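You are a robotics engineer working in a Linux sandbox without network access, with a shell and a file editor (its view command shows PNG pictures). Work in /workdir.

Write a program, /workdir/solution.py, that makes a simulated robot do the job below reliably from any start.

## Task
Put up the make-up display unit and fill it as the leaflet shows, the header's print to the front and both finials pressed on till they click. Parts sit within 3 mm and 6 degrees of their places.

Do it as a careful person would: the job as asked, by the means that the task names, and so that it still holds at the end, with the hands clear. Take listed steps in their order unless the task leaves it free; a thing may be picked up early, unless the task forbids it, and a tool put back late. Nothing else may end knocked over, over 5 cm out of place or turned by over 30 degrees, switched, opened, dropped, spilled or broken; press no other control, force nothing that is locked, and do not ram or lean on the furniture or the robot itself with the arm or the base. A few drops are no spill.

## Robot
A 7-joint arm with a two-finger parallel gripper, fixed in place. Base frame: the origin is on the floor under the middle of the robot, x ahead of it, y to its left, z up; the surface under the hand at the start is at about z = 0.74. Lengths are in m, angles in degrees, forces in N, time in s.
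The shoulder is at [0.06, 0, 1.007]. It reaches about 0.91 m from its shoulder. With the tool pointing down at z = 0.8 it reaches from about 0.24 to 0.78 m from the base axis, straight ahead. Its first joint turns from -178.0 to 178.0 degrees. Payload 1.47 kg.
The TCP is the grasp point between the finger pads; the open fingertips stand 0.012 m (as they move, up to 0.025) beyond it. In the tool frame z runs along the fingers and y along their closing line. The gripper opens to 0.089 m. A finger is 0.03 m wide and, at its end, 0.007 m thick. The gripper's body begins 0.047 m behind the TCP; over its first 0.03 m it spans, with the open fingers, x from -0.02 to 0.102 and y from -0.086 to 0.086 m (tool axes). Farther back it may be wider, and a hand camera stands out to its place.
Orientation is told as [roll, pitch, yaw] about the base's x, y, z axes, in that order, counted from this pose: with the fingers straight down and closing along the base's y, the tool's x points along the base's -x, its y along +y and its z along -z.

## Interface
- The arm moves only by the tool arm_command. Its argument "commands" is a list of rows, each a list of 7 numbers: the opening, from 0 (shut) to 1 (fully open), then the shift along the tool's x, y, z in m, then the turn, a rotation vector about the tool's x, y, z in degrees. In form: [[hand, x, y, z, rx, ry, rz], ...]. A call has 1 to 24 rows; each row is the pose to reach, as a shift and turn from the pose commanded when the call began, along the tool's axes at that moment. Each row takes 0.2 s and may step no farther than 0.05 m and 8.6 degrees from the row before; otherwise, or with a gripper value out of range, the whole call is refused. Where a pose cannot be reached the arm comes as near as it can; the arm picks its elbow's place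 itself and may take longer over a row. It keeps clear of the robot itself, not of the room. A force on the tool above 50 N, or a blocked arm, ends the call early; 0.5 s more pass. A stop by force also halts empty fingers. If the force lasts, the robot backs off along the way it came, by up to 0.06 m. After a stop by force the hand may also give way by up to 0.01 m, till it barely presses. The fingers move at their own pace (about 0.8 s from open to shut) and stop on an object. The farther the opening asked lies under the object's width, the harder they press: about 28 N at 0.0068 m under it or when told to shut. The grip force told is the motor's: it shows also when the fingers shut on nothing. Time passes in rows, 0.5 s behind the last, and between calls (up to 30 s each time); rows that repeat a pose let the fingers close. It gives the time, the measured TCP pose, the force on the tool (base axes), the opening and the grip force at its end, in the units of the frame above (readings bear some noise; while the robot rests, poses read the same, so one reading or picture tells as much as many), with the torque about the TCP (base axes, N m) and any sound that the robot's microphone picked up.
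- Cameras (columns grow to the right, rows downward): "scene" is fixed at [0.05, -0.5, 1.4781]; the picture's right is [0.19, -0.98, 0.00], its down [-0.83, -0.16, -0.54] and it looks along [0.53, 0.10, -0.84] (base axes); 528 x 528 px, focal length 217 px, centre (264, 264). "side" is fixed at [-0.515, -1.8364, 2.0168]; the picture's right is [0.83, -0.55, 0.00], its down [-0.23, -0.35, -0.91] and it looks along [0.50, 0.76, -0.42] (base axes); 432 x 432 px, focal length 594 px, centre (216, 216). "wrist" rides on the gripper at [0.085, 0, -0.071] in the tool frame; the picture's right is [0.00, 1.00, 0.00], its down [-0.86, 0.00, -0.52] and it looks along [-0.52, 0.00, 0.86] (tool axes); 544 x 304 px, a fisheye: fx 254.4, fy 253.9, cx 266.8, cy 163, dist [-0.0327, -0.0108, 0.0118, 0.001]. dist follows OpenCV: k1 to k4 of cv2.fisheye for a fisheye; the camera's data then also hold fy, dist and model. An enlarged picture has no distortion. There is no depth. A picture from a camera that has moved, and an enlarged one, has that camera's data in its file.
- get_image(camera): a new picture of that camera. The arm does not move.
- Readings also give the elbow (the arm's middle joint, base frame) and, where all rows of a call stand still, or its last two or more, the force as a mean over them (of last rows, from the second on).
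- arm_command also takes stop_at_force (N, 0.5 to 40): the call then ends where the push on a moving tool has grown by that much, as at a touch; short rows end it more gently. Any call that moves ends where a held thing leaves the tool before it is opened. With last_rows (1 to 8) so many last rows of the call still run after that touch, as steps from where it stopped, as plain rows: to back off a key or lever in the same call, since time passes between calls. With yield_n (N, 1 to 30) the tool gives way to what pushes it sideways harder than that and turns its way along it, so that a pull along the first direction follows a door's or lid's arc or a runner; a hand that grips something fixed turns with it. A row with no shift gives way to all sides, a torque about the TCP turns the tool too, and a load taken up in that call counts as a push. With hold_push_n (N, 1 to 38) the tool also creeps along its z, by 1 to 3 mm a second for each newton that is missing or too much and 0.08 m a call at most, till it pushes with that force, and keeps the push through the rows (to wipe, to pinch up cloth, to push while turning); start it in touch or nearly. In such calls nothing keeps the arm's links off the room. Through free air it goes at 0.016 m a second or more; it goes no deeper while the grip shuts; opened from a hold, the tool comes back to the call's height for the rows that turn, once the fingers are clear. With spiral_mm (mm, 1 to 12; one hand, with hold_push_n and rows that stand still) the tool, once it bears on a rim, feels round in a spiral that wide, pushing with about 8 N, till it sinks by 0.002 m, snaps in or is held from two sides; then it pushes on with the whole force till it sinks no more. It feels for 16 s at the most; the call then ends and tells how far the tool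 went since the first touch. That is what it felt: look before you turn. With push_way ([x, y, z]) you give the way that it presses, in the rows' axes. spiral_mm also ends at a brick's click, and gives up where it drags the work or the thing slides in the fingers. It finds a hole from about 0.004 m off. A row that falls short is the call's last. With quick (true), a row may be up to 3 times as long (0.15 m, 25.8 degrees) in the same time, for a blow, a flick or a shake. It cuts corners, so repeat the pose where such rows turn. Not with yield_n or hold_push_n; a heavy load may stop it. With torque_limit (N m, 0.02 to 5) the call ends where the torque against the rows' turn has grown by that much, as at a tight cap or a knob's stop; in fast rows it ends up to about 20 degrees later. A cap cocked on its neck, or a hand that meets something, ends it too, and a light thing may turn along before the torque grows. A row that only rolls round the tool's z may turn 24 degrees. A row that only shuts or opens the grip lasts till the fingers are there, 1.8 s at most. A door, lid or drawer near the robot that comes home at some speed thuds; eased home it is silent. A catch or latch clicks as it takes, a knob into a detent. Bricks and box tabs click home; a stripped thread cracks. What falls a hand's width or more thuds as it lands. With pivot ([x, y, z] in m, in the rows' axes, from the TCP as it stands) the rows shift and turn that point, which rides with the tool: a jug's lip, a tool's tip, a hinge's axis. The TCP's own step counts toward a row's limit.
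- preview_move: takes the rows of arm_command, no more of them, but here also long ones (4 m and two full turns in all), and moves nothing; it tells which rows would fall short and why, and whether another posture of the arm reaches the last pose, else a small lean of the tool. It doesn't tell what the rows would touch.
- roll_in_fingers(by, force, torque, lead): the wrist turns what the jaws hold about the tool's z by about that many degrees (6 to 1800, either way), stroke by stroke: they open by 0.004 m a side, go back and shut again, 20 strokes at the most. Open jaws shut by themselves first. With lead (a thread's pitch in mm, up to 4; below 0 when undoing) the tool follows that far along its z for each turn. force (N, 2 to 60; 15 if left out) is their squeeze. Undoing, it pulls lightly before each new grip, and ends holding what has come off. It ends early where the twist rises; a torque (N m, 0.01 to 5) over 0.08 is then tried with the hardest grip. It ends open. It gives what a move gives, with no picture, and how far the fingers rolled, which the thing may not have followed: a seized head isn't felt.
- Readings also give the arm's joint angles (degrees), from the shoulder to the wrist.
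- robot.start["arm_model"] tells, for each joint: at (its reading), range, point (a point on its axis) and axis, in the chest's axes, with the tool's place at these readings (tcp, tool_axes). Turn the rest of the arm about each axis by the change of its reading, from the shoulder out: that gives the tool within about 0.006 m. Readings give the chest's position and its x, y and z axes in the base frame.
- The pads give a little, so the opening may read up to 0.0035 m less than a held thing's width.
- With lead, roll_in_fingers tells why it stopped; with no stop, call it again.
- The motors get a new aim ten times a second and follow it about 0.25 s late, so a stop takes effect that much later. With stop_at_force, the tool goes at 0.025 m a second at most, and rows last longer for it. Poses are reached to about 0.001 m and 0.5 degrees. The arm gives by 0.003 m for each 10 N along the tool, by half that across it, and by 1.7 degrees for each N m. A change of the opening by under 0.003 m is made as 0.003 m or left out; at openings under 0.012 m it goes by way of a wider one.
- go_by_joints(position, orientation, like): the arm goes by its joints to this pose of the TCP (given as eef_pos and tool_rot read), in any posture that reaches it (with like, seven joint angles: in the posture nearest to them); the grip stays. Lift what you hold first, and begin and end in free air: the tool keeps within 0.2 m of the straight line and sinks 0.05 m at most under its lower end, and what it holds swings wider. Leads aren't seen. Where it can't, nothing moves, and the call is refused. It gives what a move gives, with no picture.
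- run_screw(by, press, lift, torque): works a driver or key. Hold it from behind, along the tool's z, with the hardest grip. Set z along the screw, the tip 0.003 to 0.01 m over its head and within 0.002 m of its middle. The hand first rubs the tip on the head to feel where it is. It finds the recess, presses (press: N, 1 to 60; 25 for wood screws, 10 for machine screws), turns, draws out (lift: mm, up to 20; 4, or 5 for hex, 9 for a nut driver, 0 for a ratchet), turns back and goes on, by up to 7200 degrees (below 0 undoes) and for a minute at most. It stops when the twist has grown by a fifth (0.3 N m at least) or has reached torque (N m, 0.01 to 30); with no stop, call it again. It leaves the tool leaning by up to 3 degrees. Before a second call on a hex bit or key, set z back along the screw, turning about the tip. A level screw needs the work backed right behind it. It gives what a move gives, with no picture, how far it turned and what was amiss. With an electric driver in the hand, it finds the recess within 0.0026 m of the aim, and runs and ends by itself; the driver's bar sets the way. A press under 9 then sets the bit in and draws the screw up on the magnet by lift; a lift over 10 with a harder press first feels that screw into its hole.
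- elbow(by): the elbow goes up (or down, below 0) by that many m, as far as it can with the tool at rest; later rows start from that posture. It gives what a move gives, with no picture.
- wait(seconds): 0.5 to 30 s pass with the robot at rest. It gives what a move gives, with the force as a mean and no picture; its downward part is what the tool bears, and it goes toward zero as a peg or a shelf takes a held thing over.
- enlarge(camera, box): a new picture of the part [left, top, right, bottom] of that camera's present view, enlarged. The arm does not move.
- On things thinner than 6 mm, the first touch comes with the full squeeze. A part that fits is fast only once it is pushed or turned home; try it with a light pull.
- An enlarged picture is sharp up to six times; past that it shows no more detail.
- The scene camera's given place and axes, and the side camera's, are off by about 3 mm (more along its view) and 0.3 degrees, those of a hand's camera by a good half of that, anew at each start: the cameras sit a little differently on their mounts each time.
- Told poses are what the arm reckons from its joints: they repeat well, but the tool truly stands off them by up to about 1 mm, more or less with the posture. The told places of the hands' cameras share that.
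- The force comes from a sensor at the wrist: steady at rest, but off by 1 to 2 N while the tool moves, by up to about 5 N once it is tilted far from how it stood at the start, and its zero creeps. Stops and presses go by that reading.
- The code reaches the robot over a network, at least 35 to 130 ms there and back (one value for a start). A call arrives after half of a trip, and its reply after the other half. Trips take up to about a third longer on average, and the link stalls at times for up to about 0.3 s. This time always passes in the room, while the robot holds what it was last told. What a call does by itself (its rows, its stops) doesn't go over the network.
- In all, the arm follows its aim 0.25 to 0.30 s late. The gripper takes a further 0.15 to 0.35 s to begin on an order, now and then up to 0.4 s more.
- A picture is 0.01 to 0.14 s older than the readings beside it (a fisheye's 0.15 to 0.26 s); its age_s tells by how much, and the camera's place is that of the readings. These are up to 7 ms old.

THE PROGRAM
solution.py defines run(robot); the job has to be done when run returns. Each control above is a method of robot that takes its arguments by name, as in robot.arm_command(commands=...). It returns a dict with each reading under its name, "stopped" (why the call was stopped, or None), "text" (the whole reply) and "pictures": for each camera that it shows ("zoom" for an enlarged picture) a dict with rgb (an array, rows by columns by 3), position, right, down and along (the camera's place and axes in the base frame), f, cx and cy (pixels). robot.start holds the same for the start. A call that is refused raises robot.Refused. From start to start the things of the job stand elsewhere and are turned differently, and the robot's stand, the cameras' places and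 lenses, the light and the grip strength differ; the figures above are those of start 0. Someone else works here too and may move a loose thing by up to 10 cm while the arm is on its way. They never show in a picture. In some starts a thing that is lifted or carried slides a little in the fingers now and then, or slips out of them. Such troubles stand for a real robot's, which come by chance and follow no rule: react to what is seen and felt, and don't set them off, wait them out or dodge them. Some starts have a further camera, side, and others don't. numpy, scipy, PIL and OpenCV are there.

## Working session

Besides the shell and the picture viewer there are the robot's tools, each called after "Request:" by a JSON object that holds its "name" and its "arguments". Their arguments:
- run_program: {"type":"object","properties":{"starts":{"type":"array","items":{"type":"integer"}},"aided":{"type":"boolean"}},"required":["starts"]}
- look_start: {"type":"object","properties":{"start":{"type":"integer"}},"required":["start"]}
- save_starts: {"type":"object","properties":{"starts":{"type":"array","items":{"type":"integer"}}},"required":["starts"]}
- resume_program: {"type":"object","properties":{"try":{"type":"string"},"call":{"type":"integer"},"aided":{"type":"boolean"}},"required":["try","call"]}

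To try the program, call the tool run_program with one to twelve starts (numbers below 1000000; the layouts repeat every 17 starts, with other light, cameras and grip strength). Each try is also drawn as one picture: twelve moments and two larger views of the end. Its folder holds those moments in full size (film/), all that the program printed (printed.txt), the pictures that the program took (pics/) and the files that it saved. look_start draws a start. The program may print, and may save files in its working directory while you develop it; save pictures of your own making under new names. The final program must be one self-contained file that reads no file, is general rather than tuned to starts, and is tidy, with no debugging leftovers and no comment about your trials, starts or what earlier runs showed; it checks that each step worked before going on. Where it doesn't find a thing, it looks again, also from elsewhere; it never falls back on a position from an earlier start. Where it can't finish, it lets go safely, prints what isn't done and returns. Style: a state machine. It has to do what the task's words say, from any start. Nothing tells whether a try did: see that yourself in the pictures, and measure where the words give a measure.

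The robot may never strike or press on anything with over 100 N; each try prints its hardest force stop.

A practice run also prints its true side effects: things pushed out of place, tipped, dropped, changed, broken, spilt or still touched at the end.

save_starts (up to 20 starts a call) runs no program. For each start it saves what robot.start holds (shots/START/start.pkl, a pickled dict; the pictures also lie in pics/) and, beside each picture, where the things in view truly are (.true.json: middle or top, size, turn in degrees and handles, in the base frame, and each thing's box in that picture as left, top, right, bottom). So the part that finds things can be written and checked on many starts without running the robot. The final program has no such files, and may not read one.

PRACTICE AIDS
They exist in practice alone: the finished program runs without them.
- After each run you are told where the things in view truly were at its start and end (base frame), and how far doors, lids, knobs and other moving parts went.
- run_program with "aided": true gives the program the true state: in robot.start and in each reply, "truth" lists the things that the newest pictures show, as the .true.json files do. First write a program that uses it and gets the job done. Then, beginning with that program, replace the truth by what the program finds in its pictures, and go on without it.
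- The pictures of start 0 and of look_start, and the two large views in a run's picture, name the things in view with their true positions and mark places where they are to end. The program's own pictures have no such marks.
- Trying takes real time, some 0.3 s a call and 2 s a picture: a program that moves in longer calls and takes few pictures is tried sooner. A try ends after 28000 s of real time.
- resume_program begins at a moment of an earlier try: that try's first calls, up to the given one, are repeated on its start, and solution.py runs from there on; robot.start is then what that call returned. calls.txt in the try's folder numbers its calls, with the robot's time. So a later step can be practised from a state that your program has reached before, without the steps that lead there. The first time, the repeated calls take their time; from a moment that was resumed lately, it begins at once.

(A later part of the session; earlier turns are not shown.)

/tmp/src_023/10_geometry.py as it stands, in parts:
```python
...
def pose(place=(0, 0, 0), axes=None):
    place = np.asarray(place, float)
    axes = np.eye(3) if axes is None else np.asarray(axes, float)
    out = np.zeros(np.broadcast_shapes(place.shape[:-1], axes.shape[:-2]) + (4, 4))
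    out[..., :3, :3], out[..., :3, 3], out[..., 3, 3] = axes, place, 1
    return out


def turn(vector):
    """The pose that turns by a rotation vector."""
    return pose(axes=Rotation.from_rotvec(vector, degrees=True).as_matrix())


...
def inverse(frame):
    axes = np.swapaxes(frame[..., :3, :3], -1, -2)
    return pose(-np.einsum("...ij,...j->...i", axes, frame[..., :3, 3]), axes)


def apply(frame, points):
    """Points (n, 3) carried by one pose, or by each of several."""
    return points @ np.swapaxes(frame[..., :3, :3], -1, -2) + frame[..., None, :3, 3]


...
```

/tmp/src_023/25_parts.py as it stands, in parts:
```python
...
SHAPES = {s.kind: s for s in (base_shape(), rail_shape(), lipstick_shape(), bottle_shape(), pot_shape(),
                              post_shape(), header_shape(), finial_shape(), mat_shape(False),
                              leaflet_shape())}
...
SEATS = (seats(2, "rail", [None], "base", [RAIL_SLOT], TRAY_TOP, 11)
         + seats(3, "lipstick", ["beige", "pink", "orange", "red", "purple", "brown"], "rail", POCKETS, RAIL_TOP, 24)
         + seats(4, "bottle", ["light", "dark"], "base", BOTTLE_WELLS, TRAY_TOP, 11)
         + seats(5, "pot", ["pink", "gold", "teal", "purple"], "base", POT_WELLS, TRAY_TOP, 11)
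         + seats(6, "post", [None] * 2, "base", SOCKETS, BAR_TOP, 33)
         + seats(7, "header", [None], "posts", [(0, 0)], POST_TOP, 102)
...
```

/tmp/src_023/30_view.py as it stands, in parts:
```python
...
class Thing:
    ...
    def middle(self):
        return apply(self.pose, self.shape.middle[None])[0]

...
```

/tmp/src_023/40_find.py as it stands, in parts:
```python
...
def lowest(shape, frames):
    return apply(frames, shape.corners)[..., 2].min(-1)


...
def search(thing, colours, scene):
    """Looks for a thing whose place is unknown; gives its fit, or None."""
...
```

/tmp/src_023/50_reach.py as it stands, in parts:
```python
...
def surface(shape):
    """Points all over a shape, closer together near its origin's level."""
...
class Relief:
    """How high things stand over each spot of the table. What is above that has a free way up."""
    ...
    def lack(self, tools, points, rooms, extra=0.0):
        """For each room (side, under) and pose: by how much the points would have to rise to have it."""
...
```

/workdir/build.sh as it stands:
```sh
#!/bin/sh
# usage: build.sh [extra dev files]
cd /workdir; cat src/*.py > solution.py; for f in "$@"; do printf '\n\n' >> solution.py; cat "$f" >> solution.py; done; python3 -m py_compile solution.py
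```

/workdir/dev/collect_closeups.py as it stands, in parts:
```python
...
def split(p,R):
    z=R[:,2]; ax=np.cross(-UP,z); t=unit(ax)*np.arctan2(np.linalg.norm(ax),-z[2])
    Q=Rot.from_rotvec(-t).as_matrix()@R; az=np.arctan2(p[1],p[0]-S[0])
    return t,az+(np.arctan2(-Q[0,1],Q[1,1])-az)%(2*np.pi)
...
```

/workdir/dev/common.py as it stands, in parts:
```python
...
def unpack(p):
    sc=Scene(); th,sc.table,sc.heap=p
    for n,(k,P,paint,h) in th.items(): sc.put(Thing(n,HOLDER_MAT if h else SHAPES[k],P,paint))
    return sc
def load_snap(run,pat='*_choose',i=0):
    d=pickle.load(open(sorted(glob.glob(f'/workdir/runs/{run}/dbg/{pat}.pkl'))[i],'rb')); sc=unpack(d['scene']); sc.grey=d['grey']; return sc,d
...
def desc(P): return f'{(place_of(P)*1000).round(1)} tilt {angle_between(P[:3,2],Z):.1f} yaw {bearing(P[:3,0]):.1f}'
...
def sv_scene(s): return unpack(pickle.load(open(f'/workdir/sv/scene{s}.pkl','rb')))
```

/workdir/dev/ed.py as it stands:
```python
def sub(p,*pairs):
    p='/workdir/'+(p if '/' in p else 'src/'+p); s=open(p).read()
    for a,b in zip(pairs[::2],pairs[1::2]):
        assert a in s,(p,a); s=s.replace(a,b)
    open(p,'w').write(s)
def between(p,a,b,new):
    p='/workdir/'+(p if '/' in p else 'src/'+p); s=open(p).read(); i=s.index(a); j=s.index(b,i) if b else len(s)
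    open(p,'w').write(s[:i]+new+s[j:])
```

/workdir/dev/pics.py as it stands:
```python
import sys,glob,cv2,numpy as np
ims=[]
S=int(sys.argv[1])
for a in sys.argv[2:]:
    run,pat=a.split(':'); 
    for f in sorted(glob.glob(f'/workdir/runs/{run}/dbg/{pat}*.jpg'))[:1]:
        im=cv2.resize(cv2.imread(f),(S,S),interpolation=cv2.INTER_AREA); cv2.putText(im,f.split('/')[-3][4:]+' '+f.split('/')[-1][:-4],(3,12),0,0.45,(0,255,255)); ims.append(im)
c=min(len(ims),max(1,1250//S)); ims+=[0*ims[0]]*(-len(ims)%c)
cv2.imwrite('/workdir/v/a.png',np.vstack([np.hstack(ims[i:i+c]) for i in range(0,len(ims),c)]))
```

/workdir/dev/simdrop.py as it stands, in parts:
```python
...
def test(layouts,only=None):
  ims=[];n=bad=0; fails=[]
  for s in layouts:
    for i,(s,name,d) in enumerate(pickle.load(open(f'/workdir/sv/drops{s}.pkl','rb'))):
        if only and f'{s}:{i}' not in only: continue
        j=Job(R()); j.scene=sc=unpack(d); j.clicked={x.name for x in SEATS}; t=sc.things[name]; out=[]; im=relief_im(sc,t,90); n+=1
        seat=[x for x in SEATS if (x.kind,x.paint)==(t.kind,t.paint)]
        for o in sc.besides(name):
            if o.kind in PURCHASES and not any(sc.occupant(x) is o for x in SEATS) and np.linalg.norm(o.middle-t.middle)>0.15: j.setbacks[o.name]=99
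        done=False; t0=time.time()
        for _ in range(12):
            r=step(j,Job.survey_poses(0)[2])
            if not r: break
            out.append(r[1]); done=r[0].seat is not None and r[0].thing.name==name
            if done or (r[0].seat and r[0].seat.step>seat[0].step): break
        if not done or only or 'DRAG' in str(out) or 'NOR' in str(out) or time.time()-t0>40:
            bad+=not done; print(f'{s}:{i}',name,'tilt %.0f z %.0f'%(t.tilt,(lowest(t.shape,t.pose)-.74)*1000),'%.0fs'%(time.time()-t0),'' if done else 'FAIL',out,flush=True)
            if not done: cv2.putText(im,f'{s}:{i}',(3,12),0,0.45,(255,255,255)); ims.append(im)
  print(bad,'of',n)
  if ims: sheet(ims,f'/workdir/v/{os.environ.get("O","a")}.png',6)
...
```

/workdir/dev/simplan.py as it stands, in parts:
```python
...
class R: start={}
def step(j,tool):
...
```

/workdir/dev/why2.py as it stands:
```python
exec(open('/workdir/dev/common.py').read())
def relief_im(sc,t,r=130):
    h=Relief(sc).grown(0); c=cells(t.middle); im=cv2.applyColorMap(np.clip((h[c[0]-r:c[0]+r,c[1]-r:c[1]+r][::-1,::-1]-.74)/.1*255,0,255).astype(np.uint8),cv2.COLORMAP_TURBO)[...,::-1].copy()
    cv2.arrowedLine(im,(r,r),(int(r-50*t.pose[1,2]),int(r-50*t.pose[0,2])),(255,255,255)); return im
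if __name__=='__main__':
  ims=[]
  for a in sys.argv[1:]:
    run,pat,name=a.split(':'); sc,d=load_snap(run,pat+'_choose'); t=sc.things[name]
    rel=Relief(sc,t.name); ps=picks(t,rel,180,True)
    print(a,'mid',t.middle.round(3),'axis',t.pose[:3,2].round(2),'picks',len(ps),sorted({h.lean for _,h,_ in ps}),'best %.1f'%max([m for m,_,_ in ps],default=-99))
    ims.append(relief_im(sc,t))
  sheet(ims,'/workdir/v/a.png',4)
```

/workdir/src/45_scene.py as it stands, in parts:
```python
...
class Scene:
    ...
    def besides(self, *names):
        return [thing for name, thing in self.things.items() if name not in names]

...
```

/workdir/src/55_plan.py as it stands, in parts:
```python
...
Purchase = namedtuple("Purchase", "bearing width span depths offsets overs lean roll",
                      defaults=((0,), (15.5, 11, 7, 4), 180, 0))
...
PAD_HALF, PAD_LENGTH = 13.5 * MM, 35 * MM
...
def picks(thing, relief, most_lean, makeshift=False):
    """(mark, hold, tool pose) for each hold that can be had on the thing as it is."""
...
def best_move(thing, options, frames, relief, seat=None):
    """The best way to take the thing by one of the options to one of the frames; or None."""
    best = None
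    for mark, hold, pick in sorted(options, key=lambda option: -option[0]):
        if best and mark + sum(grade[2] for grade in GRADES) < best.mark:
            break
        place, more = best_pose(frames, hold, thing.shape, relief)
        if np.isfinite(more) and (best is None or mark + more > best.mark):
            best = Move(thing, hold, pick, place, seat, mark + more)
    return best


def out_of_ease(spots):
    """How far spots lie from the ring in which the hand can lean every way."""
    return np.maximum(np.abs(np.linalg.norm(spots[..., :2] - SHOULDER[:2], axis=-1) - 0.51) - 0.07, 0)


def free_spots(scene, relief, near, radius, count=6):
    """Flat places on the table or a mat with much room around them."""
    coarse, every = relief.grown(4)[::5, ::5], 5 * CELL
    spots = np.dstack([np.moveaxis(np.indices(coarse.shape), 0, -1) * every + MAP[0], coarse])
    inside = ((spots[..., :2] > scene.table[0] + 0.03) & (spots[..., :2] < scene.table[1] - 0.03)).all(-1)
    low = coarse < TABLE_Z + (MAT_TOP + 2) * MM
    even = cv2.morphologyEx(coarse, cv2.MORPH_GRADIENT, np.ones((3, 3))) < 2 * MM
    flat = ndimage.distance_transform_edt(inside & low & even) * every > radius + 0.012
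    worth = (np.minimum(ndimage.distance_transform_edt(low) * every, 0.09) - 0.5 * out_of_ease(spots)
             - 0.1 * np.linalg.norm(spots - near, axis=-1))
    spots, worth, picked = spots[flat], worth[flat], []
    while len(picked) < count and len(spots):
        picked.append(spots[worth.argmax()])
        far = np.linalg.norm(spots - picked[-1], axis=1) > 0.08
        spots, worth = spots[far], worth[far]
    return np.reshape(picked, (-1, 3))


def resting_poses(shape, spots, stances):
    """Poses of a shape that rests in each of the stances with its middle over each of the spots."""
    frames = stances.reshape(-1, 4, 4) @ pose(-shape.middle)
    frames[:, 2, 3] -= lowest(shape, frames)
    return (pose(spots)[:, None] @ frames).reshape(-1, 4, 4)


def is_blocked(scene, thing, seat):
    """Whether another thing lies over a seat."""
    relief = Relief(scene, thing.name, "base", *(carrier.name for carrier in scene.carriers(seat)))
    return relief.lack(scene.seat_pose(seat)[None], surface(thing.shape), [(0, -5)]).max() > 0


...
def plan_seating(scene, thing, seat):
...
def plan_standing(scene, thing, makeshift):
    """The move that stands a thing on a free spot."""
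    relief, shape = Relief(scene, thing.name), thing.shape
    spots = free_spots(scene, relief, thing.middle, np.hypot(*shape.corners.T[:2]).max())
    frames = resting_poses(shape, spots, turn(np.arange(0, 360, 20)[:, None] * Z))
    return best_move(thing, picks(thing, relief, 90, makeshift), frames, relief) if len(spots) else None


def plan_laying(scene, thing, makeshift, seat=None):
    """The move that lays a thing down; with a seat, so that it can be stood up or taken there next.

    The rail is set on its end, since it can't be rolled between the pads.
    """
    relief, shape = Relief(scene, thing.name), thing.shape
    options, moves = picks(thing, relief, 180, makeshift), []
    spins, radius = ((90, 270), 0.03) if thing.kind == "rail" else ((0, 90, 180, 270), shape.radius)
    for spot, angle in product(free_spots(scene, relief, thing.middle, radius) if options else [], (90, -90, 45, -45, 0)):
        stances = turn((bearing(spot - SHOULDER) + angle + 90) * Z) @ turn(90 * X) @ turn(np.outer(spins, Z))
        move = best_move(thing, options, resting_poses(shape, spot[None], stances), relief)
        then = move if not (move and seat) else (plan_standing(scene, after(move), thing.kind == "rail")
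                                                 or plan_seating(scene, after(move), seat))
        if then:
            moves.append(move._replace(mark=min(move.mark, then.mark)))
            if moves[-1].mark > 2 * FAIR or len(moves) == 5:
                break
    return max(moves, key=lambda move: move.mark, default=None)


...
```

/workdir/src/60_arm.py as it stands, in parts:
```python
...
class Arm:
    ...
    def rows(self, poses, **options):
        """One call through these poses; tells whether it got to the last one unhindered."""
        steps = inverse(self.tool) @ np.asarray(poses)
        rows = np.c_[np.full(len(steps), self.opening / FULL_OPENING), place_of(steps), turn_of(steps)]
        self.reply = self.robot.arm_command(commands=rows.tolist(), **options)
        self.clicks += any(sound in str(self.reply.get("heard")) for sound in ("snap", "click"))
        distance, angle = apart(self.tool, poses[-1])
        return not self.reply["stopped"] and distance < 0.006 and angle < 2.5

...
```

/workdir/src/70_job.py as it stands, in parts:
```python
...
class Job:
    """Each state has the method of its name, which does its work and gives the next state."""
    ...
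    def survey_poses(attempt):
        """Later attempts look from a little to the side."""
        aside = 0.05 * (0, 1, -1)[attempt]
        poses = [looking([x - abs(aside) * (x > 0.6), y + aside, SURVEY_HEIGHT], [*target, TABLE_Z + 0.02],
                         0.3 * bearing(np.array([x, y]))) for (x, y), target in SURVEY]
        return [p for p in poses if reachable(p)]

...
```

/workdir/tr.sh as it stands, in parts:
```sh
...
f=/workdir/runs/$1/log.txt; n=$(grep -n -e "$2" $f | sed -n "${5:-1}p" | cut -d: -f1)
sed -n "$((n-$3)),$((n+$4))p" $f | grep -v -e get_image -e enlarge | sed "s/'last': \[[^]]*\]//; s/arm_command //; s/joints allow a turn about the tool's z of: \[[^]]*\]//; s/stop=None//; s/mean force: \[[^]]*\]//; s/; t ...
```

```bash
cd /workdir; python3 - <<'EOF'
exec(open('dev/ed.py').read())
between('55_plan.py','# Less sure ones','PAD_HALF, PAD_LENGTH','''# Less sure ones, for things that have fallen awkwardly.
MAKESHIFTS = {
    "rail": [Purchase(b, width, (0, 31), (13, 18), (0, -30, 30, -55, 55, -75, 75), (15.5,), lean, roll)
             for b, width, lean, roll in ((90, 35, 180, 0), (90, 32, 90, 90), (270, 32, 90, 90))],
    "lipstick": [Purchase(0, 19, (35, 73), (14, 24, 40), (-6, 6), (4,)),
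                 Purchase(0, 18.5, (1, 33), (62, 72), (-6, 6), (4,)),
                 *(Purchase(b, 74, (1, 18), (7, 14), lean=30, roll=90) for b in (90, 270))],
    "pot": [Purchase(0, 37, (1, 24), (6,)), *(Purchase(b, 25, (3, 34), (14, 24), lean=0, roll=90) for b in (90, 270))],
    "post": [Purchase(b, width, (0, 134), (24, 55, 90, 120), (-6, 0, 6), (4,)) for b, width in ((90, 18), (0, 22))],
    "finial": [Purchase(0, 24.7, (0.5, 14.3), (11,)),
               *(Purchase(b, 20.5, (5, 20), (12, 17), lean=0, roll=90) for b in (90, 270))],
}
''')
EOF
export OMP_NUM_THREADS=1
O=a timeout 570 python3 dev/simdrop.py test 1710,1701,1705,1706,1707 > /tmp/da.txt 2>&1 & O=b timeout 570 python3 dev/simdrop.py test 1712,1708,1709,1711,1713 > /tmp/db.txt 2>&1; wait; cat /tmp/da.txt /tmp/db.txt | cut -c1-260
```

```text
1710:19 left finial tilt 0 z 24 9s FAIL ['right finial m11.8 l0']
1710:22 right finial tilt 90 z 46 10s FAIL []
1701:1 rail tilt 90 z 8 10s FAIL ['rail>down m4.4 l90', 'rail>up m4.4 l45']
1701:17 left finial tilt 144 z 46 6s FAIL ['right finial m11.6 l0']
1701:20 right finial tilt 90 z 24 6s FAIL []
1701:21 right finial tilt 0 z 24 7s FAIL []
1705:20 right finial tilt 0 z 24 7s FAIL []
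1705:21 right finial tilt 144 z 46 12s FAIL []
1705:22 right finial tilt 0 z 24 11s FAIL []
1706:1 rail tilt 90 z 8 5s FAIL ['rail>down m4.3 l90', 'rail>up m6.3 l30']
1706:21 right finial tilt 90 z 0 10s FAIL []
1707:20 right finial tilt 90 z 46 10s FAIL []
1707:21 right finial tilt 90 z 46 9s FAIL []
13 of 115
1708:21 right finial tilt 90 z 46 9s FAIL []
1709:17 left finial tilt 0 z 46 11s FAIL []
1709:20 right finial tilt 0 z 24 7s FAIL []
1709:21 right finial tilt 0 z 24 6s  ['right finial>DRAG[-17.  47.] m5.0 l0', 'right finial m11.0 l0']
1713:7 purple lipstick tilt 90 z 24 13s  ['purple lipstick>DRAG[ 10. 110.] m3.5 l0', 'purple lipstick>up m3.4 l45', 'purple lipstick m10.8 l0']
1713:20 right finial tilt 0 z 46 10s FAIL []
1713:21 right finial tilt 0 z 24 7s FAIL []
5 of 115
```

```bash
cd /workdir; python3 - <<'EOF'
import glob,re,numpy as np
for f in sorted(glob.glob('/workdir/runs/0[12]*/log.txt')):
    for l in open(f):
        m=re.match(r'== (\w+) after #(\d+) (.*)',l)
        if m: state,n,name=m[1],m[2],m[3]
        m=re.search(r'held foot shift \[(.*?)\] turn \[(.*?)\]',l)
        if m and np.linalg.norm(np.array(m[1].split(),float))>2.5: print(f.split('/')[-2],n,state,name,m[1],'|',m[2])
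EOF
cat > /tmp/p2.py <<'EOF'
exec(open('/workdir/dev/simplan.py').read().split("if __name__")[0])
for L in (1701,1706):
    s,name,d=pickle.load(open(f'/workdir/sv/drops{L}.pkl','rb'))[1]
    j=Job(R()); j.scene=sc=unpack(d); j.clicked={x.name for x in SEATS}
    for _ in range(3):
        r=step(j,Job.survey_poses(0)[2]); t=sc.things[name]; print(r and r[1],desc(t.pose))
    print(len(picks(t,Relief(sc,name),30)),is_blocked(sc,t,SEATS[0]),plan_seating(sc,t,SEATS[0]),j.setbacks)
for L in range(1700,1717):
    sc=sv_scene(L); b=inverse(sc.things['base'].pose); print(L,[(apply(b,t.middle[None])[0][:2]*1000).round().tolist() for t in sc.besides() if t.kind=='finial'],end='; ')
EOF
python3 /tmp/p2.py
```

```text
012_start0 584 align right post -0.18 -0.18  5.95 | 0.27 1.43 0.16
014_start0 212 align pink pot -0.42 -0.12  3.42 |  0.04 -2.65  0.  
019_start2 50 align rail  0.21 -0.12  5.56 | -0.03 -0.05 -0.07
019_start2 199 align beige lipstick -1.25 -0.12  2.3  |  0.04  0.29 -0.02
019_start2 485 align purple pot -1.38 -0.1   4.72 | -0.03 -0.46 -0.  
019_start4 605 align right post -0.49  0.44 -6.12 | -0.42 -0.06  0.01
019_start5 267 align orange lipstick -6.08  0.25  2.68 | -0.04 -1.84  0.02
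019_start5 272 put_back orange lipstick  8.86 -0.24 -4.26 |  0.02  2.4  -0.06
019_start6 165 set_down purple lipstick -2.13  0.01  1.63 |  0.05  0.68 -0.05
019_start6 249 align light bottle  6.11 -0.64  7.05 |  0.19  9.89 -0.04
019_start6 249 align light bottle -6.08 -0.2   6.89 |  0.39  5.06 -0.09
020_start10 160 align brown lipstick -0.96  0.03  6.06 | -0.07  0.28  0.02
021_start22 477 align right finial  0.65  0.08 -4.05 |   0.01 -25.22   0.  
022_start15 265 set_down dark bottle 1.92 0.38 4.48 | -0.01  1.78 -0.01
022_start19 379 align left post -0.4   0.27  4.96 | -0.06  0.03  0.03
022_start23 304 align purple pot 0.29 0.36 5.01 | -0.02  0.05  0.  
023_start17 95 put_back orange lipstick -0.62 -2.09 19.85 |  1.38 -4.36 -0.21
023_start17 508 align pink pot -0.09  0.19  4.14 |  0.06 -1.92  0.  
023_start27 516 set_down dark bottle -0.03  0.82  4.68 | -0.18 -4.16  0.52
023_start27 1218 align gold pot -0.39 -0.02  3.76 |  0.01 -0.64  0.  
023_start31 296 put_back light bottle -1.07  4.13 16.82 | -2.47  0.35  0.02
023_start36 137 align orange lipstick  1.02 -0.19  2.73 |  0.15 -0.06 -0.07
023_start36 407 align dark bottle  0.41 -0.09  3.92 |  0.02  0.45 -0.  
023_start36 546 put_back left post -0.88  0.88 11.88 | -0.37  0.21  0.18
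023_start36 591 align right post -3.33  0.57 15.46 | -0.26  0.02 -0.06
023_start40 313 set_down purple lipstick  3.21 -0.12  0.86 | -0.02  1.47 -0.22
023_start40 473 set_down dark bottle -3.14 -0.29  3.33 |  0.34 -3.21 -0.3 
023_start40 693 align purple pot -0.85 -0.05  3.67 | -0.02 -3.71 -0.  
rail>down m4.4 l90 [427.  265.6 827.4] tilt 90.0 yaw -7.3
rail>up m4.4 l45 [ 815. -360.  740.] tilt 0.0 yaw 120.0
dark bottle m13.1 l0 [ 815. -360.  740.] tilt 0.0 yaw 120.0
0 False None Counter({'rail': 2})
rail>down m4.3 l90 [490.2 191.1 835.3] tilt 90.0 yaw -61.0
rail>up m6.3 l30 [ 815. -350.  740.] tilt 0.0 yaw 160.0
light bottle m12.7 l0 [ 815. -350.  740.] tilt 0.0 yaw 160.0
2 False None Counter({'rail': 2})
1700 [[-198.0, -75.0], [-218.0, -146.0]]; 1701 [[-168.0, 16.0], [-178.0, -30.0]]; 1702 [[-213.0, -94.0], [-186.0, 65.0]]; 1703 [[-185.0, -97.0], [-181.0, 57.0]]; 1704 [[16.0, 203.0], [-38.0, 213.0]]; 1705 [[-199.0, -136.0], [-197.0, -56.0]]; 1706 [[-103.0, 186.0], [-49.0, 195.0]]; 1707 [[-180.0, -72.0], [-165.0, 46.0]]; 1708 [[-185.0, -44.0], [-189.0, -99.0]]; 1709 [[-181.0, -38.0], [-181.0, -93.0]]; 1710 [[-176.0, -84.0], [-180.0, 8.0]]; 1711 [[-196.0, -4.0], [-204.0, -83.0]]; 1712 [[-192.0, 47.0], [-189.0, -49.0]]; 1713 [[-191.0, 4.0], [-180.0, -85.0]]; 1714 [[-174.0, 45.0], [-201.0, -75.0]]; 1715 [[-193.0, -84.0], [-192.0, -29.0]]; 1716 [[-173.0, 32.0], [-179.0, -94.0]]; 
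```

```bash
cd /workdir; python3 - <<'EOF'
exec(open('dev/ed.py').read())
sub('55_plan.py','''    flat = ndimage.distance_transform_edt(inside & low & even) * every > radius + 0.012
''','''    flat = ndimage.distance_transform_edt(inside & low & even) * every > min(radius, 0.03) + 0.012
    flat &= out_of_ease(spots) < 0.12
''','''def resting_poses(shape, spots, stances):
    """Poses of a shape that rests in each of the stances with its middle over each of the spots."""
    frames = stances.reshape(-1, 4, 4) @ pose(-shape.middle)
    frames[:, 2, 3] -= lowest(shape, frames)
    return (pose(spots)[:, None] @ frames).reshape(-1, 4, 4)
''','''def resting_poses(shape, spots, stances, relief):
    """The poses in which a shape has room to rest in one of the stances, with its middle over one of the spots."""
    frames = stances @ pose(-shape.middle)
    frames[:, 2, 3] -= lowest(shape, frames)
    frames = (pose(spots)[:, None] @ frames).reshape(-1, 4, 4)
    return frames[relief.lack(frames, surface(shape), [(7, -2)])[0] < 0]
''','''turn(np.arange(0, 360, 20)[:, None] * Z))
    return best_move(thing, picks(thing, relief, 90, makeshift), frames, relief) if len(spots) else None''','''turn(np.arange(0, 360, 20)[:, None] * Z), relief)
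    return best_move(thing, picks(thing, relief, 90, makeshift), frames, relief)''',
'''    spins, radius = ((90, 270), 0.03) if thing.kind == "rail" else ((0, 90, 180, 270), shape.radius)
    for spot, angle in product(free_spots(scene, relief, thing.middle, radius) if options else [], (90, -90, 45, -45, 0)):
''','''    spins = (90, 270) if thing.kind == "rail" else (0, 90, 180, 270)
    spots = free_spots(scene, relief, thing.middle, shape.radius) if options else []
    for spot, angle in product(spots, (90, -90, 45, -45, 0)):
''','resting_poses(shape, spot[None], stances), relief)','resting_poses(shape, spot[None], stances, relief), relief)',
'''    for mark, hold, pick in sorted(options, key=lambda option: -option[0]):
        if best and''','''    for mark, hold, pick in sorted(options, key=lambda option: -option[0]) if len(frames) else ():
        if best and''')
sub('dev/simdrop.py',"        if only and f","        if 'finial' in name and lowest(SHAPES['finial'],d[0][name][1])>.76: continue\n        if only and f")
EOF
export OMP_NUM_THREADS=1
O=a timeout 570 python3 dev/simdrop.py test 1701,1706,1714,1715,1700,1703 > /tmp/da.txt 2>&1 & O=b timeout 570 python3 dev/simdrop.py test 1716,1710,1712,1704,1702 > /tmp/db.txt 2>&1; wait; cat /tmp/da.txt /tmp/db.txt | cut -c1-260
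cat > /tmp/p3.py <<'EOF'
exec(open('/workdir/dev/simplan.py').read().split("if __name__")[0])
for run,pat,i in (('023_start17','*',1),('023_start27','*',1),('023_start40','0768',0),('023_start32','1122',0),('023_start29','0842',0),('023_start27','1470',0)):
    sc,d=load_snap(run,pat+'_choose',i); j=Job(R()); j.scene=sc; j.clicked={x.name for x in SEATS}; out=[]; t0=time.time()
    for _ in range(7):
        r=step(j,Job.survey_poses(0)[2])
        if not r: break
        out.append(r[1])
    print(run,'%.0fs'%(time.time()-t0),out,flush=True)
EOF
python3 /tmp/p3.py
```

```text
1706:21 right finial tilt 90 z 0 11s FAIL []
1714:19 left finial tilt 144 z 0 13s  ['left finial>DRAG[70. -6.] m0.1 l0', 'left finial>down m-0.8 l120', 'left finial m-0.3 l45']
1716:16 right post tilt 90 z 8 6s  ['right post>DRAG[-100.   57.] m4.1 l0', 'right post>up m5.2 l75', 'right post m13.0 l0']
1704:19 left finial tilt 144 z 0 35s  ['right finial m8.3 l15', 'left finial>DRAG[115. -10.] m5.3 l0', 'left finial>DRAG[55. -5.] m6.8 l0', 'left finial>down m-3.9 l135 NOROUTE1 NOROUTE2', 'left finial m0.8 l30']
0 of 106
Still running in the background as job /tmp/bash_jobs.1000/ca2e74480dff (pid 2501).
```

```bash
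tail -n 7 /tmp/bash_jobs.1000/ca2e74480dff/stdout | cut -c1-330; cat /tmp/bash_jobs.1000/ca2e74480dff/stderr
```

```text
0 of 106
023_start17 15s ['rail>down m-2.8 l90', 'rail>up m-2.8 l75', 'rail m11.8 l0', 'beige lipstick m13.1 l0', 'orange lipstick m13.1 l0', 'purple lipstick m13.0 l0', 'brown lipstick m8.9 l15']
023_start27 15s ['rail>down m-1.7 l90', 'rail>up m5.0 l60', 'rail m11.5 l0', 'pink lipstick m13.1 l0', 'orange lipstick m9.4 l15', 'red lipstick m8.9 l15', 'purple lipstick m9.4 l15']
023_start40 9s ['right post>DRAG[-113.   20.] m-0.7 l0', 'right post>up m4.8 l75', 'right post m13.0 l0', 'header m8.6 l15', 'left finial m11.9 l0', 'right finial m11.9 l0']
023_start32 4s ['right finial>up m3.6 l0', 'right finial m11.7 l0']
023_start29 6s []
023_start27 37s ['rail>down m2.5 l90', 'rail>up m2.5 l45', 'purple pot m12.0 l0', 'left finial>up m9.5 l0', 'left finial m11.9 l0']
```

```bash
cd /workdir; cat dev/mkresume.py; ls runs/023_start17/dbg/*_choose.pkl | head -3;  ls runs/023_start27/dbg/*_choose.pkl | head -3; python3 dev/mkresume.py 023_start40 768 choose && ./build.sh dev/rec.py dev/trace.py dev/_resume.py; tail -3 runs/023_start40/calls.txt | cut -c1-200
```

```text
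import sys,base64,glob
run,n=sys.argv[1],int(sys.argv[2]); f=sorted(glob.glob(f'/workdir/runs/{run}/dbg/{n:04d}_{sys.argv[3]}.pkl'))[0]
open('/workdir/dev/_resume.py','w').write(f"""import base64 as _b64
_S=_pickle.loads(_b64.b64decode({base64.b64encode(open(f,'rb').read())!r}))
_init=Job.__init__
def _ji(self,robot):
    _init(self,robot); sc=self.scene; th,sc.table,sc.heap=_S['scene']; sc.grey=_S['grey']; robot.n={n}
    for n,(k,P,paint,h) in th.items(): sc.put(Thing(n,HOLDER_MAT if h else SHAPES[k],P,paint))
    self.arm.mount,self.arm.grip,self.arm.opening=_S['mount'],_S['grip'],_S['opening']; m=_S['move']
    if 'eef_pos' not in robot.start: self.arm.reply=robot.wait(seconds=0.5)
    if m: self.move=Move(Thing(m['thing'][0],SHAPES[m['thing'][1]],*m['thing'][2:]),Hold(*m['hold']),m['pick'],m['place'],next((s for s in SEATS if s.name==m['seat']),None),0)
    self.arm.wide_view()
Job.__init__=_ji
Job.start=lambda self: State.{sys.argv[3].upper()}
""")
runs/023_start17/dbg/0043_choose.pkl
runs/023_start17/dbg/0084_choose.pkl
runs/023_start17/dbg/0131_choose.pkl
runs/023_start27/dbg/0043_choose.pkl
runs/023_start27/dbg/0085_choose.pkl
runs/023_start27/dbg/0130_choose.pkl
767 1001.8 s get_image
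768 1001.9 s enlarge
769 1023.5 s go_by_joints
```

Request:
{"name": "resume_program", "arguments": {"try": "023_start40", "call": 768}}

```text
start 40: the program ran to its end; ended at 1404 s after 248 calls; force stops 0; side effects: none; picture: runs/024_start40/film.png
truly, at the start (base frame, m): tester unit base middle [0.602, -0.102, 0.763], turned -2.0 degrees; lipstick rail middle [0.492, 0.154, 0.764], turned -8.0 degrees; beige tester lipstick middle [0.57, 0.313, 0.785], turned 162.0 degrees; pink tester lipstick middle [0.693, 0.13, 0.785], turned -121.0 degrees; orange tester lipstick middle [0.71, 0.248, 0.777], turned 149.0 degrees; red tester lipstick middle [0.61, 0.276, 0.785], turned 90.0 degrees; purple tester lipstick middle [0.705, 0.035, 0.749], turned 97.0 degrees; brown tester lipstick middle [0.562, 0.262, 0.785], turned 54.0 degrees; pink shadow pot middle [0.533, -0.457, 0.76], turned -84.0 degrees; gold shadow pot middle [0.5, -0.306, 0.76], turned 95.0 degrees; teal shadow pot middle [0.478, -0.503, 0.758], turned -176.0 degrees; purple shadow pot middle [0.47, -0.436, 0.758], turned 88.0 degrees; light foundation bottle middle [0.64, -0.377, 0.792], turned -117.0 degrees; dark foundation bottle middle [0.574, -0.515, 0.792], turned 77.0 degrees; grooved post middle [0.608, -0.314, 0.818], turned -84.0 degrees; grooved post middle [0.629, -0.513, 0.818], turned -84.0 degrees
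truly, at the end (base frame, m): tester unit base middle [0.602, -0.102, 0.763], turned -2.0 degrees; lipstick rail middle [0.602, -0.106, 0.769], turned -1.0 degrees; beige tester lipstick middle [0.533, -0.104, 0.798], turned 89.0 degrees; pink tester lipstick middle [0.561, -0.105, 0.798], turned -1.0 degrees; orange tester lipstick middle [0.589, -0.105, 0.798], turned 88.0 degrees; red tester lipstick middle [0.617, -0.106, 0.798], turned 88.0 degrees; purple tester lipstick middle [0.644, -0.107, 0.798], turned 88.0 degrees; brown tester lipstick middle [0.672, -0.108, 0.798], turned -1.0 degrees; pink shadow pot middle [0.509, -0.163, 0.766], turned 110.0 degrees; gold shadow pot middle [0.571, -0.165, 0.766], turned 85.0 degrees; teal shadow pot middle [0.63, -0.166, 0.766], turned 144.0 degrees; purple shadow pot middle [0.69, -0.168, 0.766], turned 20.0 degrees; light foundation bottle middle [0.492, -0.102, 0.797], turned 56.0 degrees; dark foundation bottle middle [0.712, -0.109, 0.797], turned 30.0 degrees; grooved post middle [0.499, -0.031, 0.823], turned -2.0 degrees; grooved post middle [0.71, -0.039, 0.824], turned -2.0 degrees
set_down: the right post didn't meet the ground where it should
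carry: the arm didn't get where it should (stopped in row 8: the held thing left the tool; the commanded pose is now the measured one)
insert: the right post doesn't go into its seat
Not in place: right post, header, left finial, right finial
```

```bash
cd /workdir; grep -v -e get_image -e enlarge runs/024_start40/log.txt | grep -v "^     " | sed "s/'last': \[[^]]*\]//; s/arm_command //; s/joints allow a turn about the tool's z of: \[[^]]*\]//; s/stop=None//; s/mean force: \[[^]]*\]//; s/; the commanded pose.*//; s/'push_way': \[[^]]*\],//; s/ *| *$//; s/ q\[[^]]*\]//" | grep -v go_by_joints | cut -c1-170 | head -120
```

```text
== choose after #769 
   plan right post -> None mark -0.7 lean 0 w 0.0 grip [-15.  30.  74.] q7 -126/-139 cpu 5.5
== approach after #769 right post
#770 {'n': 10, } -> t1011.2 p[0.652, -0.4164, 0.8933] r[0.5, 60.0, -164.8] F[0.1, 0.3, -0.5] w0.0144
   locate right post [ 665.4 -339.6  756.9] tilt 90.0 yaw 2.9 moved [ 0.9  0.3 -0.1] share 0.85/0.85/27
#773 {'n': 5, } -> t1013.1 p[0.6533, -0.414, 0.8312] r[0.7, 60.7, -164.7] F[0.2, 0.2, -0.4] w0.0144
   locate right post [ 665.5 -339.4  756.6] tilt 89.9 yaw 2.6 moved [-0.2  0.2 -0.1] share 0.85/0.83/60
== drag after #774 right post
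#775 {'n': 1, } -> t1014.4 p[0.6534, -0.4141, 0.8311] r[0.5, 60.8, -164.6] F[0.2, 0.3, -0.5] w0.0
#776 {'n': 2, } -> t1015.5 p[0.6527, -0.4143, 0.7942] r[1.9, 62.3, -163.8] F[-0.1, 0.4, -0.3] w0.0
#777 {'stop_at_force': 3.0, 'n': 13, } -> t1017.1 p[0.653, -0.4141, 0.7907] r[1.8, 62.2, -163.9] F[0.4, 0.2, 0.2] w0.0 stop=stopped in row 6: the force on the tool change
#778 {'hold_push_n': 4.0,  'n': 24, } -> t1022.5 p[0.5408, -0.3951, 0.7906] r[1.2, 62.3, -164.2] F[1.6, 0.0, 2.9] w0.0
#779 {'n': 2, } -> t1023.6 p[0.54, -0.395, 0.804] r[1.0, 62.0, -164.4] F[0.4, 0.4, -0.4] w0.0
== survey after #779 right post
#780 {'n': 3, } -> t1024.9 p[0.5393, -0.3949, 0.8698] r[0.9, 62.0, -164.5] F[0.2, 0.5, -0.5] w0.0
#781 elbow {'by': 0.2} -> t1026.0 p[0.5396, -0.3954, 0.8698] r[1.0, 62.1, -164.4] F[0.3, 0.2, -0.6] w0.0  | out of reach, approached as far as the arm can: row 1
#782 {'n': 8, } -> t1028.2 p[0.4447, -0.4116, 1.0422] r[-1.5, 37.0, 166.8] F[0.2, 0.4, -0.5] w0.0887
   mount [-1.82  0.31 -0.16] [-0.19  0.12  0.17] cpu 18 missing []
== choose after #811 right post
   plan right post -> None mark 5.8 lean 75 w 0.022 grip [ -0.  21. 107.] q7 -112/28 cpu 1.1
== approach after #811 right post
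#812 {'n': 12, } -> t1068.7 p[0.5357, -0.4257, 0.8722] r[0.6, 16.3, -125.4] F[-0.2, 0.3, -0.1] w0.0311
   locate right post [ 598.7 -337.   759.1] tilt 90.9 yaw -35.2 moved [ 0.1  0.1 -0.7] share 0.92/0.83/108
#815 {'n': 4, } -> t1070.4 p[0.5366, -0.425, 0.824] r[0.1, 16.3, -125.0] F[0.4, 0.3, -0.5] w0.0311
   locate right post [ 598.6 -336.9  757.9] tilt 90.3 yaw -35.2 moved [-0.1  0.1 -0.5] share 0.92/0.85/108
== grasp after #816 right post
#817 {'n': 2, } -> t1071.5 p[0.5364, -0.4239, 0.8026] r[-0.1, 15.1, -125.3] F[0.1, 0.2, -0.3] w0.0311
#818 {'stop_at_force': 6.0, 'n': 6, } -> t1073.3 p[0.5365, -0.4254, 0.7791] r[-0.1, 15.1, -125.3] F[0.4, 0.2, -0.1] w0.0311
#819 {'n': 1, } -> t1074.8 p[0.5365, -0.4253, 0.7789] r[-0.1, 15.1, -125.3] F[0.3, 0.2, -0.1] w0.022
== carry after #819 right post
#820 {'n': 4, } -> t1076.2 p[0.5365, -0.4253, 0.8045] r[0.0, 15.0, -125.3] F[0.5, 0.2, -1.1] w0.022
#821 {'n': 22, } -> t1081.3 p[0.4367, -0.2948, 0.8681] r[-43.4, -53.5, 138.2] F[0.5, 0.2, -1.5] w0.022
#822 {'n': 7, } -> t1083.3 p[0.4145, -0.2672, 0.8597] r[0.1, -75.4, 89.7] F[0.6, 0.3, -1.2] w0.022
== set_down after #823 right post
   held foot shift [-0.29  0.05  0.96] turn [-0.02 -0.27  0.07] share 0.88/0.89/76 ok=True
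#825 {'n': 1, } -> t1084.3 p[0.4146, -0.2672, 0.8598] r[0.0, -75.4, 89.9] F[0.6, 0.6, -1.3] w0.022
#826 {'stop_at_force': 6.0, 'n': 1, } -> t1085.2 p[0.4157, -0.2684, 0.856] r[0.0, -75.4, 90.4] F[0.4, 0.1, -1.5] w0.022
#827 {'stop_at_force': 3.0, 'n': 9, } -> t1086.6 p[0.4157, -0.2682, 0.8542] r[-0.1, -75.4, 90.5] F[0.3, 0.2, -0.4] w0.022 stop=stopped in row 4: the force on the tool cha
!! TROUBLE the right post didn't meet the ground where it should
== recover after #827 right post
#828 {'n': 1, } -> t1087.5 p[0.4157, -0.2682, 0.8542] r[-0.1, -75.4, 90.4] F[0.2, 0.3, -0.5] w0.022
== put_back after #828 right post
#829 {'n': 1, } -> t1088.3 p[0.4155, -0.2683, 0.8597] r[0.1, -75.4, 90.2] F[0.4, 0.4, -1.5] w0.022
#830 {'n': 22, } -> t1093.4 p[0.5155, -0.3977, 0.8227] r[-17.3, 17.3, -153.2] F[0.3, 0.3, -1.0] w0.022
#831 {'n': 7, } -> t1095.4 p[0.5361, -0.425, 0.8076] r[-0.1, 15.7, -125.6] F[0.6, 0.4, -0.9] w0.022
   held foot shift [-0.04  0.09 -0.19] turn [-0.01 -0.09  0.04] share 0.93/0.92/76 ok=True
#833 {'n': 1, } -> t1096.3 p[0.5362, -0.4248, 0.8097] r[-0.1, 15.1, -125.1] F[0.4, 0.2, -0.9] w0.022
#834 {'stop_at_force': 3.0, 'n': 22, } -> t1100.7 p[0.5365, -0.4255, 0.779] r[-0.1, 15.1, -125.1] F[0.4, 0.5, 0.2] w0.022 stop=stopped in row 19: the force on the tool ch
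#835 {'n': 1, } -> t1101.9 p[0.5364, -0.4254, 0.7789] r[-0.1, 15.1, -125.1] F[0.2, 0.3, -0.4] w0.0311
== recover after #835 right post
== survey after #835 
#836 {'n': 4, } -> t1103.5 p[0.5355, -0.4255, 0.8726] r[-0.1, 15.1, -125.1] F[0.2, 0.1, -0.5] w0.0311
#837 {'n': 12, } -> t1106.5 p[0.4444, -0.4118, 1.0422] r[-1.7, 36.9, 166.6] F[0.3, 0.4, -0.5] w0.0887
   mount [-1.82  0.31 -0.16] [-0.19  0.12  0.17] cpu 6 missing []
== choose after #866 
   plan right post -> None mark 6.0 lean 75 w 0.022 grip [ -0.  21. 107.] q7 -111/28 cpu 1.2
== approach after #866 right post
#867 {'n': 12, } -> t1134.4 p[0.5384, -0.4244, 0.8708] r[0.2, 15.2, -125.2] F[0.4, 0.4, -0.2] w0.0308
   locate right post [ 598.3 -337.1  757.3] tilt 89.8 yaw -35.3 moved [-0.5  0.1  0.6] share 0.92/0.85/108
#870 {'n': 4, } -> t1136.0 p[0.5353, -0.4249, 0.8248] r[-0.3, 14.6, -125.3] F[0.4, 0.3, -0.4] w0.0308
   locate right post [ 598.2 -337.   757.2] tilt 90.0 yaw -35.3 moved [-0.1  0.1 -0.3] share 0.92/0.85/108
== grasp after #871 right post
#872 {'n': 2, } -> t1137.2 p[0.5368, -0.4246, 0.8031] r[-0.1, 15.1, -125.3] F[0.3, 0.1, -0.6] w0.0308
#873 {'stop_at_force': 6.0, 'n': 6, } -> t1139.0 p[0.5365, -0.4244, 0.7782] r[-0.2, 15.1, -125.3] F[0.4, 0.3, -0.3] w0.0308
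#874 {'n': 1, } -> t1140.2 p[0.5361, -0.4248, 0.7782] r[-0.2, 14.6, -125.3] F[0.2, 0.2, -0.5] w0.022
== carry after #874 right post
#875 {'n': 4, } -> t1141.7 p[0.5365, -0.4256, 0.8038] r[0.0, 15.1, -125.3] F[0.3, 0.5, -1.0] w0.022
#876 {'n': 22, } -> t1143.8 p[0.5017, -0.3796, 0.8288] r[-28.2, 12.3, -170.0] F[0.4, 0.2, -0.3] w0.0 stop=stopped in row 8: the held thing left the tool
!! TROUBLE the arm didn't get where it should (stopped in row 8: the held thing left the tool
== recover after #876 right post
#877 {'n': 1, } -> t1144.6 p[0.5017, -0.3796, 0.8284] r[-28.3, 12.3, -169.9] F[0.4, 0.5, -0.3] w0.0
== survey after #877 
#878 {'n': 2, } -> t1145.7 p[0.501, -0.3791, 0.8815] r[-28.2, 12.3, -169.9] F[0.4, 0.2, -0.9] w0.0
#879 {'n': 9, } -> t1148.2 p[0.4457, -0.4117, 1.0433] r[-1.7, 36.6, 166.3] F[0.2, 0.4, -0.5] w0.0887
   mount [-1.82  0.31 -0.16] [-0.19  0.12  0.17] cpu 10 missing []
== choose after #908 
   plan right post -> right post mark 1.4 lean 30 w 0.022 grip [ -0.  19. 115.] q7 -142/-68 cpu 0.2
== approach after #908 right post
#909 {'n': 11, } -> t1177.9 p[0.4793, -0.3799, 0.8691] r[1.6, 59.8, -145.9] F[0.4, 0.5, -0.6] w0.0304
   locate right post [ 575.  -317.8  758.6] tilt 89.8 yaw -56.9 moved [-0.7 -0.5 -0.8] share 0.87/0.70/118
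#912 {'n': 4, } -> t1179.6 p[0.478, -0.3799, 0.8227] r[0.4, 60.0, -146.5] F[0.6, 0.6, -0.3] w0.0304
   locate right post [ 574.9 -317.8  757.4] tilt 89.6 yaw -56.9 moved [-0.1  0.  -0.9] share 0.88/0.59/96
== grasp after #913 right post
#914 {'n': 1, } -> t1180.6 p[0.4788, -0.3816, 0.8043] r[0.0, 59.4, -146.8] F[0.6, 0.4, -0.4] w0.0304
#915 {'stop_at_force': 6.0, 'n': 6, } -> t1182.4 p[0.4784, -0.3799, 0.7765] r[0.6, 59.6, -146.7] F[0.4, 0.4, -0.6] w0.0304
#916 {'n': 1, } -> t1183.8 p[0.4784, -0.3799, 0.7765] r[0.6, 59.7, -146.7] F[0.3, 0.4, -0.6] w0.022
== carry after #916 right post
#917 {'n': 4, } -> t1185.3 p[0.4783, -0.3796, 0.8017] r[0.6, 59.6, -146.7] F[0.4, 0.3, -1.5] w0.022
#918 {'n': 17, } -> t1190.2 p[0.7089, -0.0201, 0.9126] r[-0.1, -30.0, -92.1] F[0.2, 0.4, -0.9] w0.022
   watch low: orange lipstick 0.09/0.64 e0.49/44; brown lipstick 0.15/0.50 e0.50/53; red lipstick 0.20/0.64 e0.59/55; purple lipstick 0.01/0.59 e0.60/58
== align after #919 right post
   held foot shift [-0.33 -0.08  0.52] turn [-0.06 -0.16  0.02] share 0.78/0.77/82 ok=True
   locate base [ 601.7 -102.3  739.7] tilt 0.1 yaw -1.7 moved [ 0.3  0.1 -0.4] share 0.75/0.65/106
#921 {'n': 1, } -> t1191.3 p[0.7097, -0.0192, 0.9125] r[0.0, -30.0, -91.6] F[0.3, 0.1, -0.9] w0.022
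#922 {'stop_at_force': 6.0, 'n': 4, } -> t1192.8 p[0.7087, -0.0185, 0.9065] r[-0.1, -30.0, -91.6] F[0.4, 0.3, -0.9] w0.022
   held foot shift [-0.1  -0.05  0.1 ] turn [ 0.09 -0.03 -0.04] share 0.76/0.72/82 ok=True
   locate base [ 601.8 -102.9  739.6] tilt 0.1 yaw -1.6 moved [ 0.2 -0.6 -0.1] share 0.80/0.76/102
== insert after #923 right post
#924 {'stop_at_force': 6.0, 'n': 22, } -> t1197.6 p[0.7097, -0.019, 0.8744] r[0.0, -30.0, -91.6] F[0.2, 0.3, 0.0] w0.022 stop=stopped in row 21: the force on the tool cha
#925 {'hold_push_n': 12, 'spiral_mm': 3,  'n': 4, } -> t1214.9 p[0.709, -0.0179, 0.8739] r[0.7, -30.6, -92.3] F[1.2, -1.5, 6.4] w0.022  |   the tool went since the first 
#926 {'n': 7, } -> t1216.9 p[0.7079, -0.0164, 0.9041] r[-0.2, -29.9, -91.8] F[0.4, 0.5, -1.3] w0.022
#927 {'n': 3, } -> t1218.1 p[0.7085, -0.0185, 0.9115] r[0.8, -30.4, -92.2] F[0.4, 0.8, -1.0] w0.022
== align after #927 right post
   held foot shift [-0.52  0.27  0.06] turn [-0.25 -0.19  0.15] share 0.78/0.78/82 ok=True
   locate base [ 601.6 -102.6  739.6] tilt 0.1 yaw -1.6 moved [-0.3  0.3 -0. ] share 0.73/0.60/100
#929 {'n': 1, } -> t1219.1 p[0.7096, -0.0188, 0.9118] r[-0.1, -29.8, -91.3] F[0.3, 0.5, -1.0] w0.022
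#930 {'stop_at_force': 6.0, 'n': 4, } -> t1220.5 p[0.7096, -0.0188, 0.9053] r[-0.2, -29.8, -91.8] F[0.4, 0.4, -0.7] w0.022
   held foot shift [-0.13  0.04  0.03] turn [ 0.09 -0.05 -0.02] share 0.79/0.77/82 ok=True
   locate base [ 601.9 -102.5  739.7] tilt 0.1 yaw -1.6 moved [0.3 0.1 0.1] share 0.77/0.67/103
== insert after #931 right post
#932 {'stop_at_force': 6.0, 'n': 22, } -> t1225.5 p[0.7094, -0.0177, 0.8741] r[-0.3, -29.8, -91.2] F[0.8, -0.2, 0.5] w0.022 stop=stopped in row 21: the force on the tool 
#933 {'hold_push_n': 12, 'spiral_mm': 3,  'n': 4, } -> t1242.7 p[0.7082, -0.0161, 0.8736] r[0.7, -30.4, -92.5] F[1.7, -2.1, 7.8] w0.022  |   the tool went since the first
#934 {'n': 7, } -> t1244.7 p[0.7064, -0.0149, 0.9045] r[-0.4, -29.7, -91.2] F[0.6, 0.4, -0.9] w0.022
#935 {'n': 3, } -> t1246.0 p[0.7083, -0.0162, 0.9106] r[0.5, -30.3, -92.2] F[0.5, 0.3, -1.1] w0.022
== align after #935 right post
   held foot shift [-3.28  1.1   5.33] turn [-0.55 -2.19  0.34] share 0.71/0.72/59 ok=True
   locate base [ 601.5 -102.4  739.7] tilt 0.1 yaw -1.7 moved [-0.4  0.1 -0. ] share 0.74/0.62/101
#937 {'n': 1, } -> t1247.8 p[0.709, -0.0173, 0.9152] r[-0.6, -27.6, -91.5] F[0.6, 0.9, -0.6] w0.022
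#938 {'stop_at_force': 6.0, 'n': 4, } -> t1249.2 p[0.7098, -0.0183, 0.9098] r[-1.0, -27.1, -91.4] F[0.6, 0.5, -0.8] w0.022
   held foot shift [ 0.11  0.12 -0.44] turn [-0.1   0.09  0.06] share 0.69/0.67/59 ok=True
```

```bash
cd /workdir; ls runs/024_start40/dbg | grep -i post | head -30 | tr '\n' ' '; python3 dev/pics.py 410 024_start40:0816_right 024_start40:0824_held 024_start40:0913_right
```

```text
0772_right_post.jpg 0774_right_post.jpg 0814_right_post.jpg 0816_right_post.jpg 0869_right_post.jpg 0871_right_post.jpg 0911_right_post.jpg 0913_right_post.jpg 0943_right_post.jpg 0947_right_post.jpg 
```

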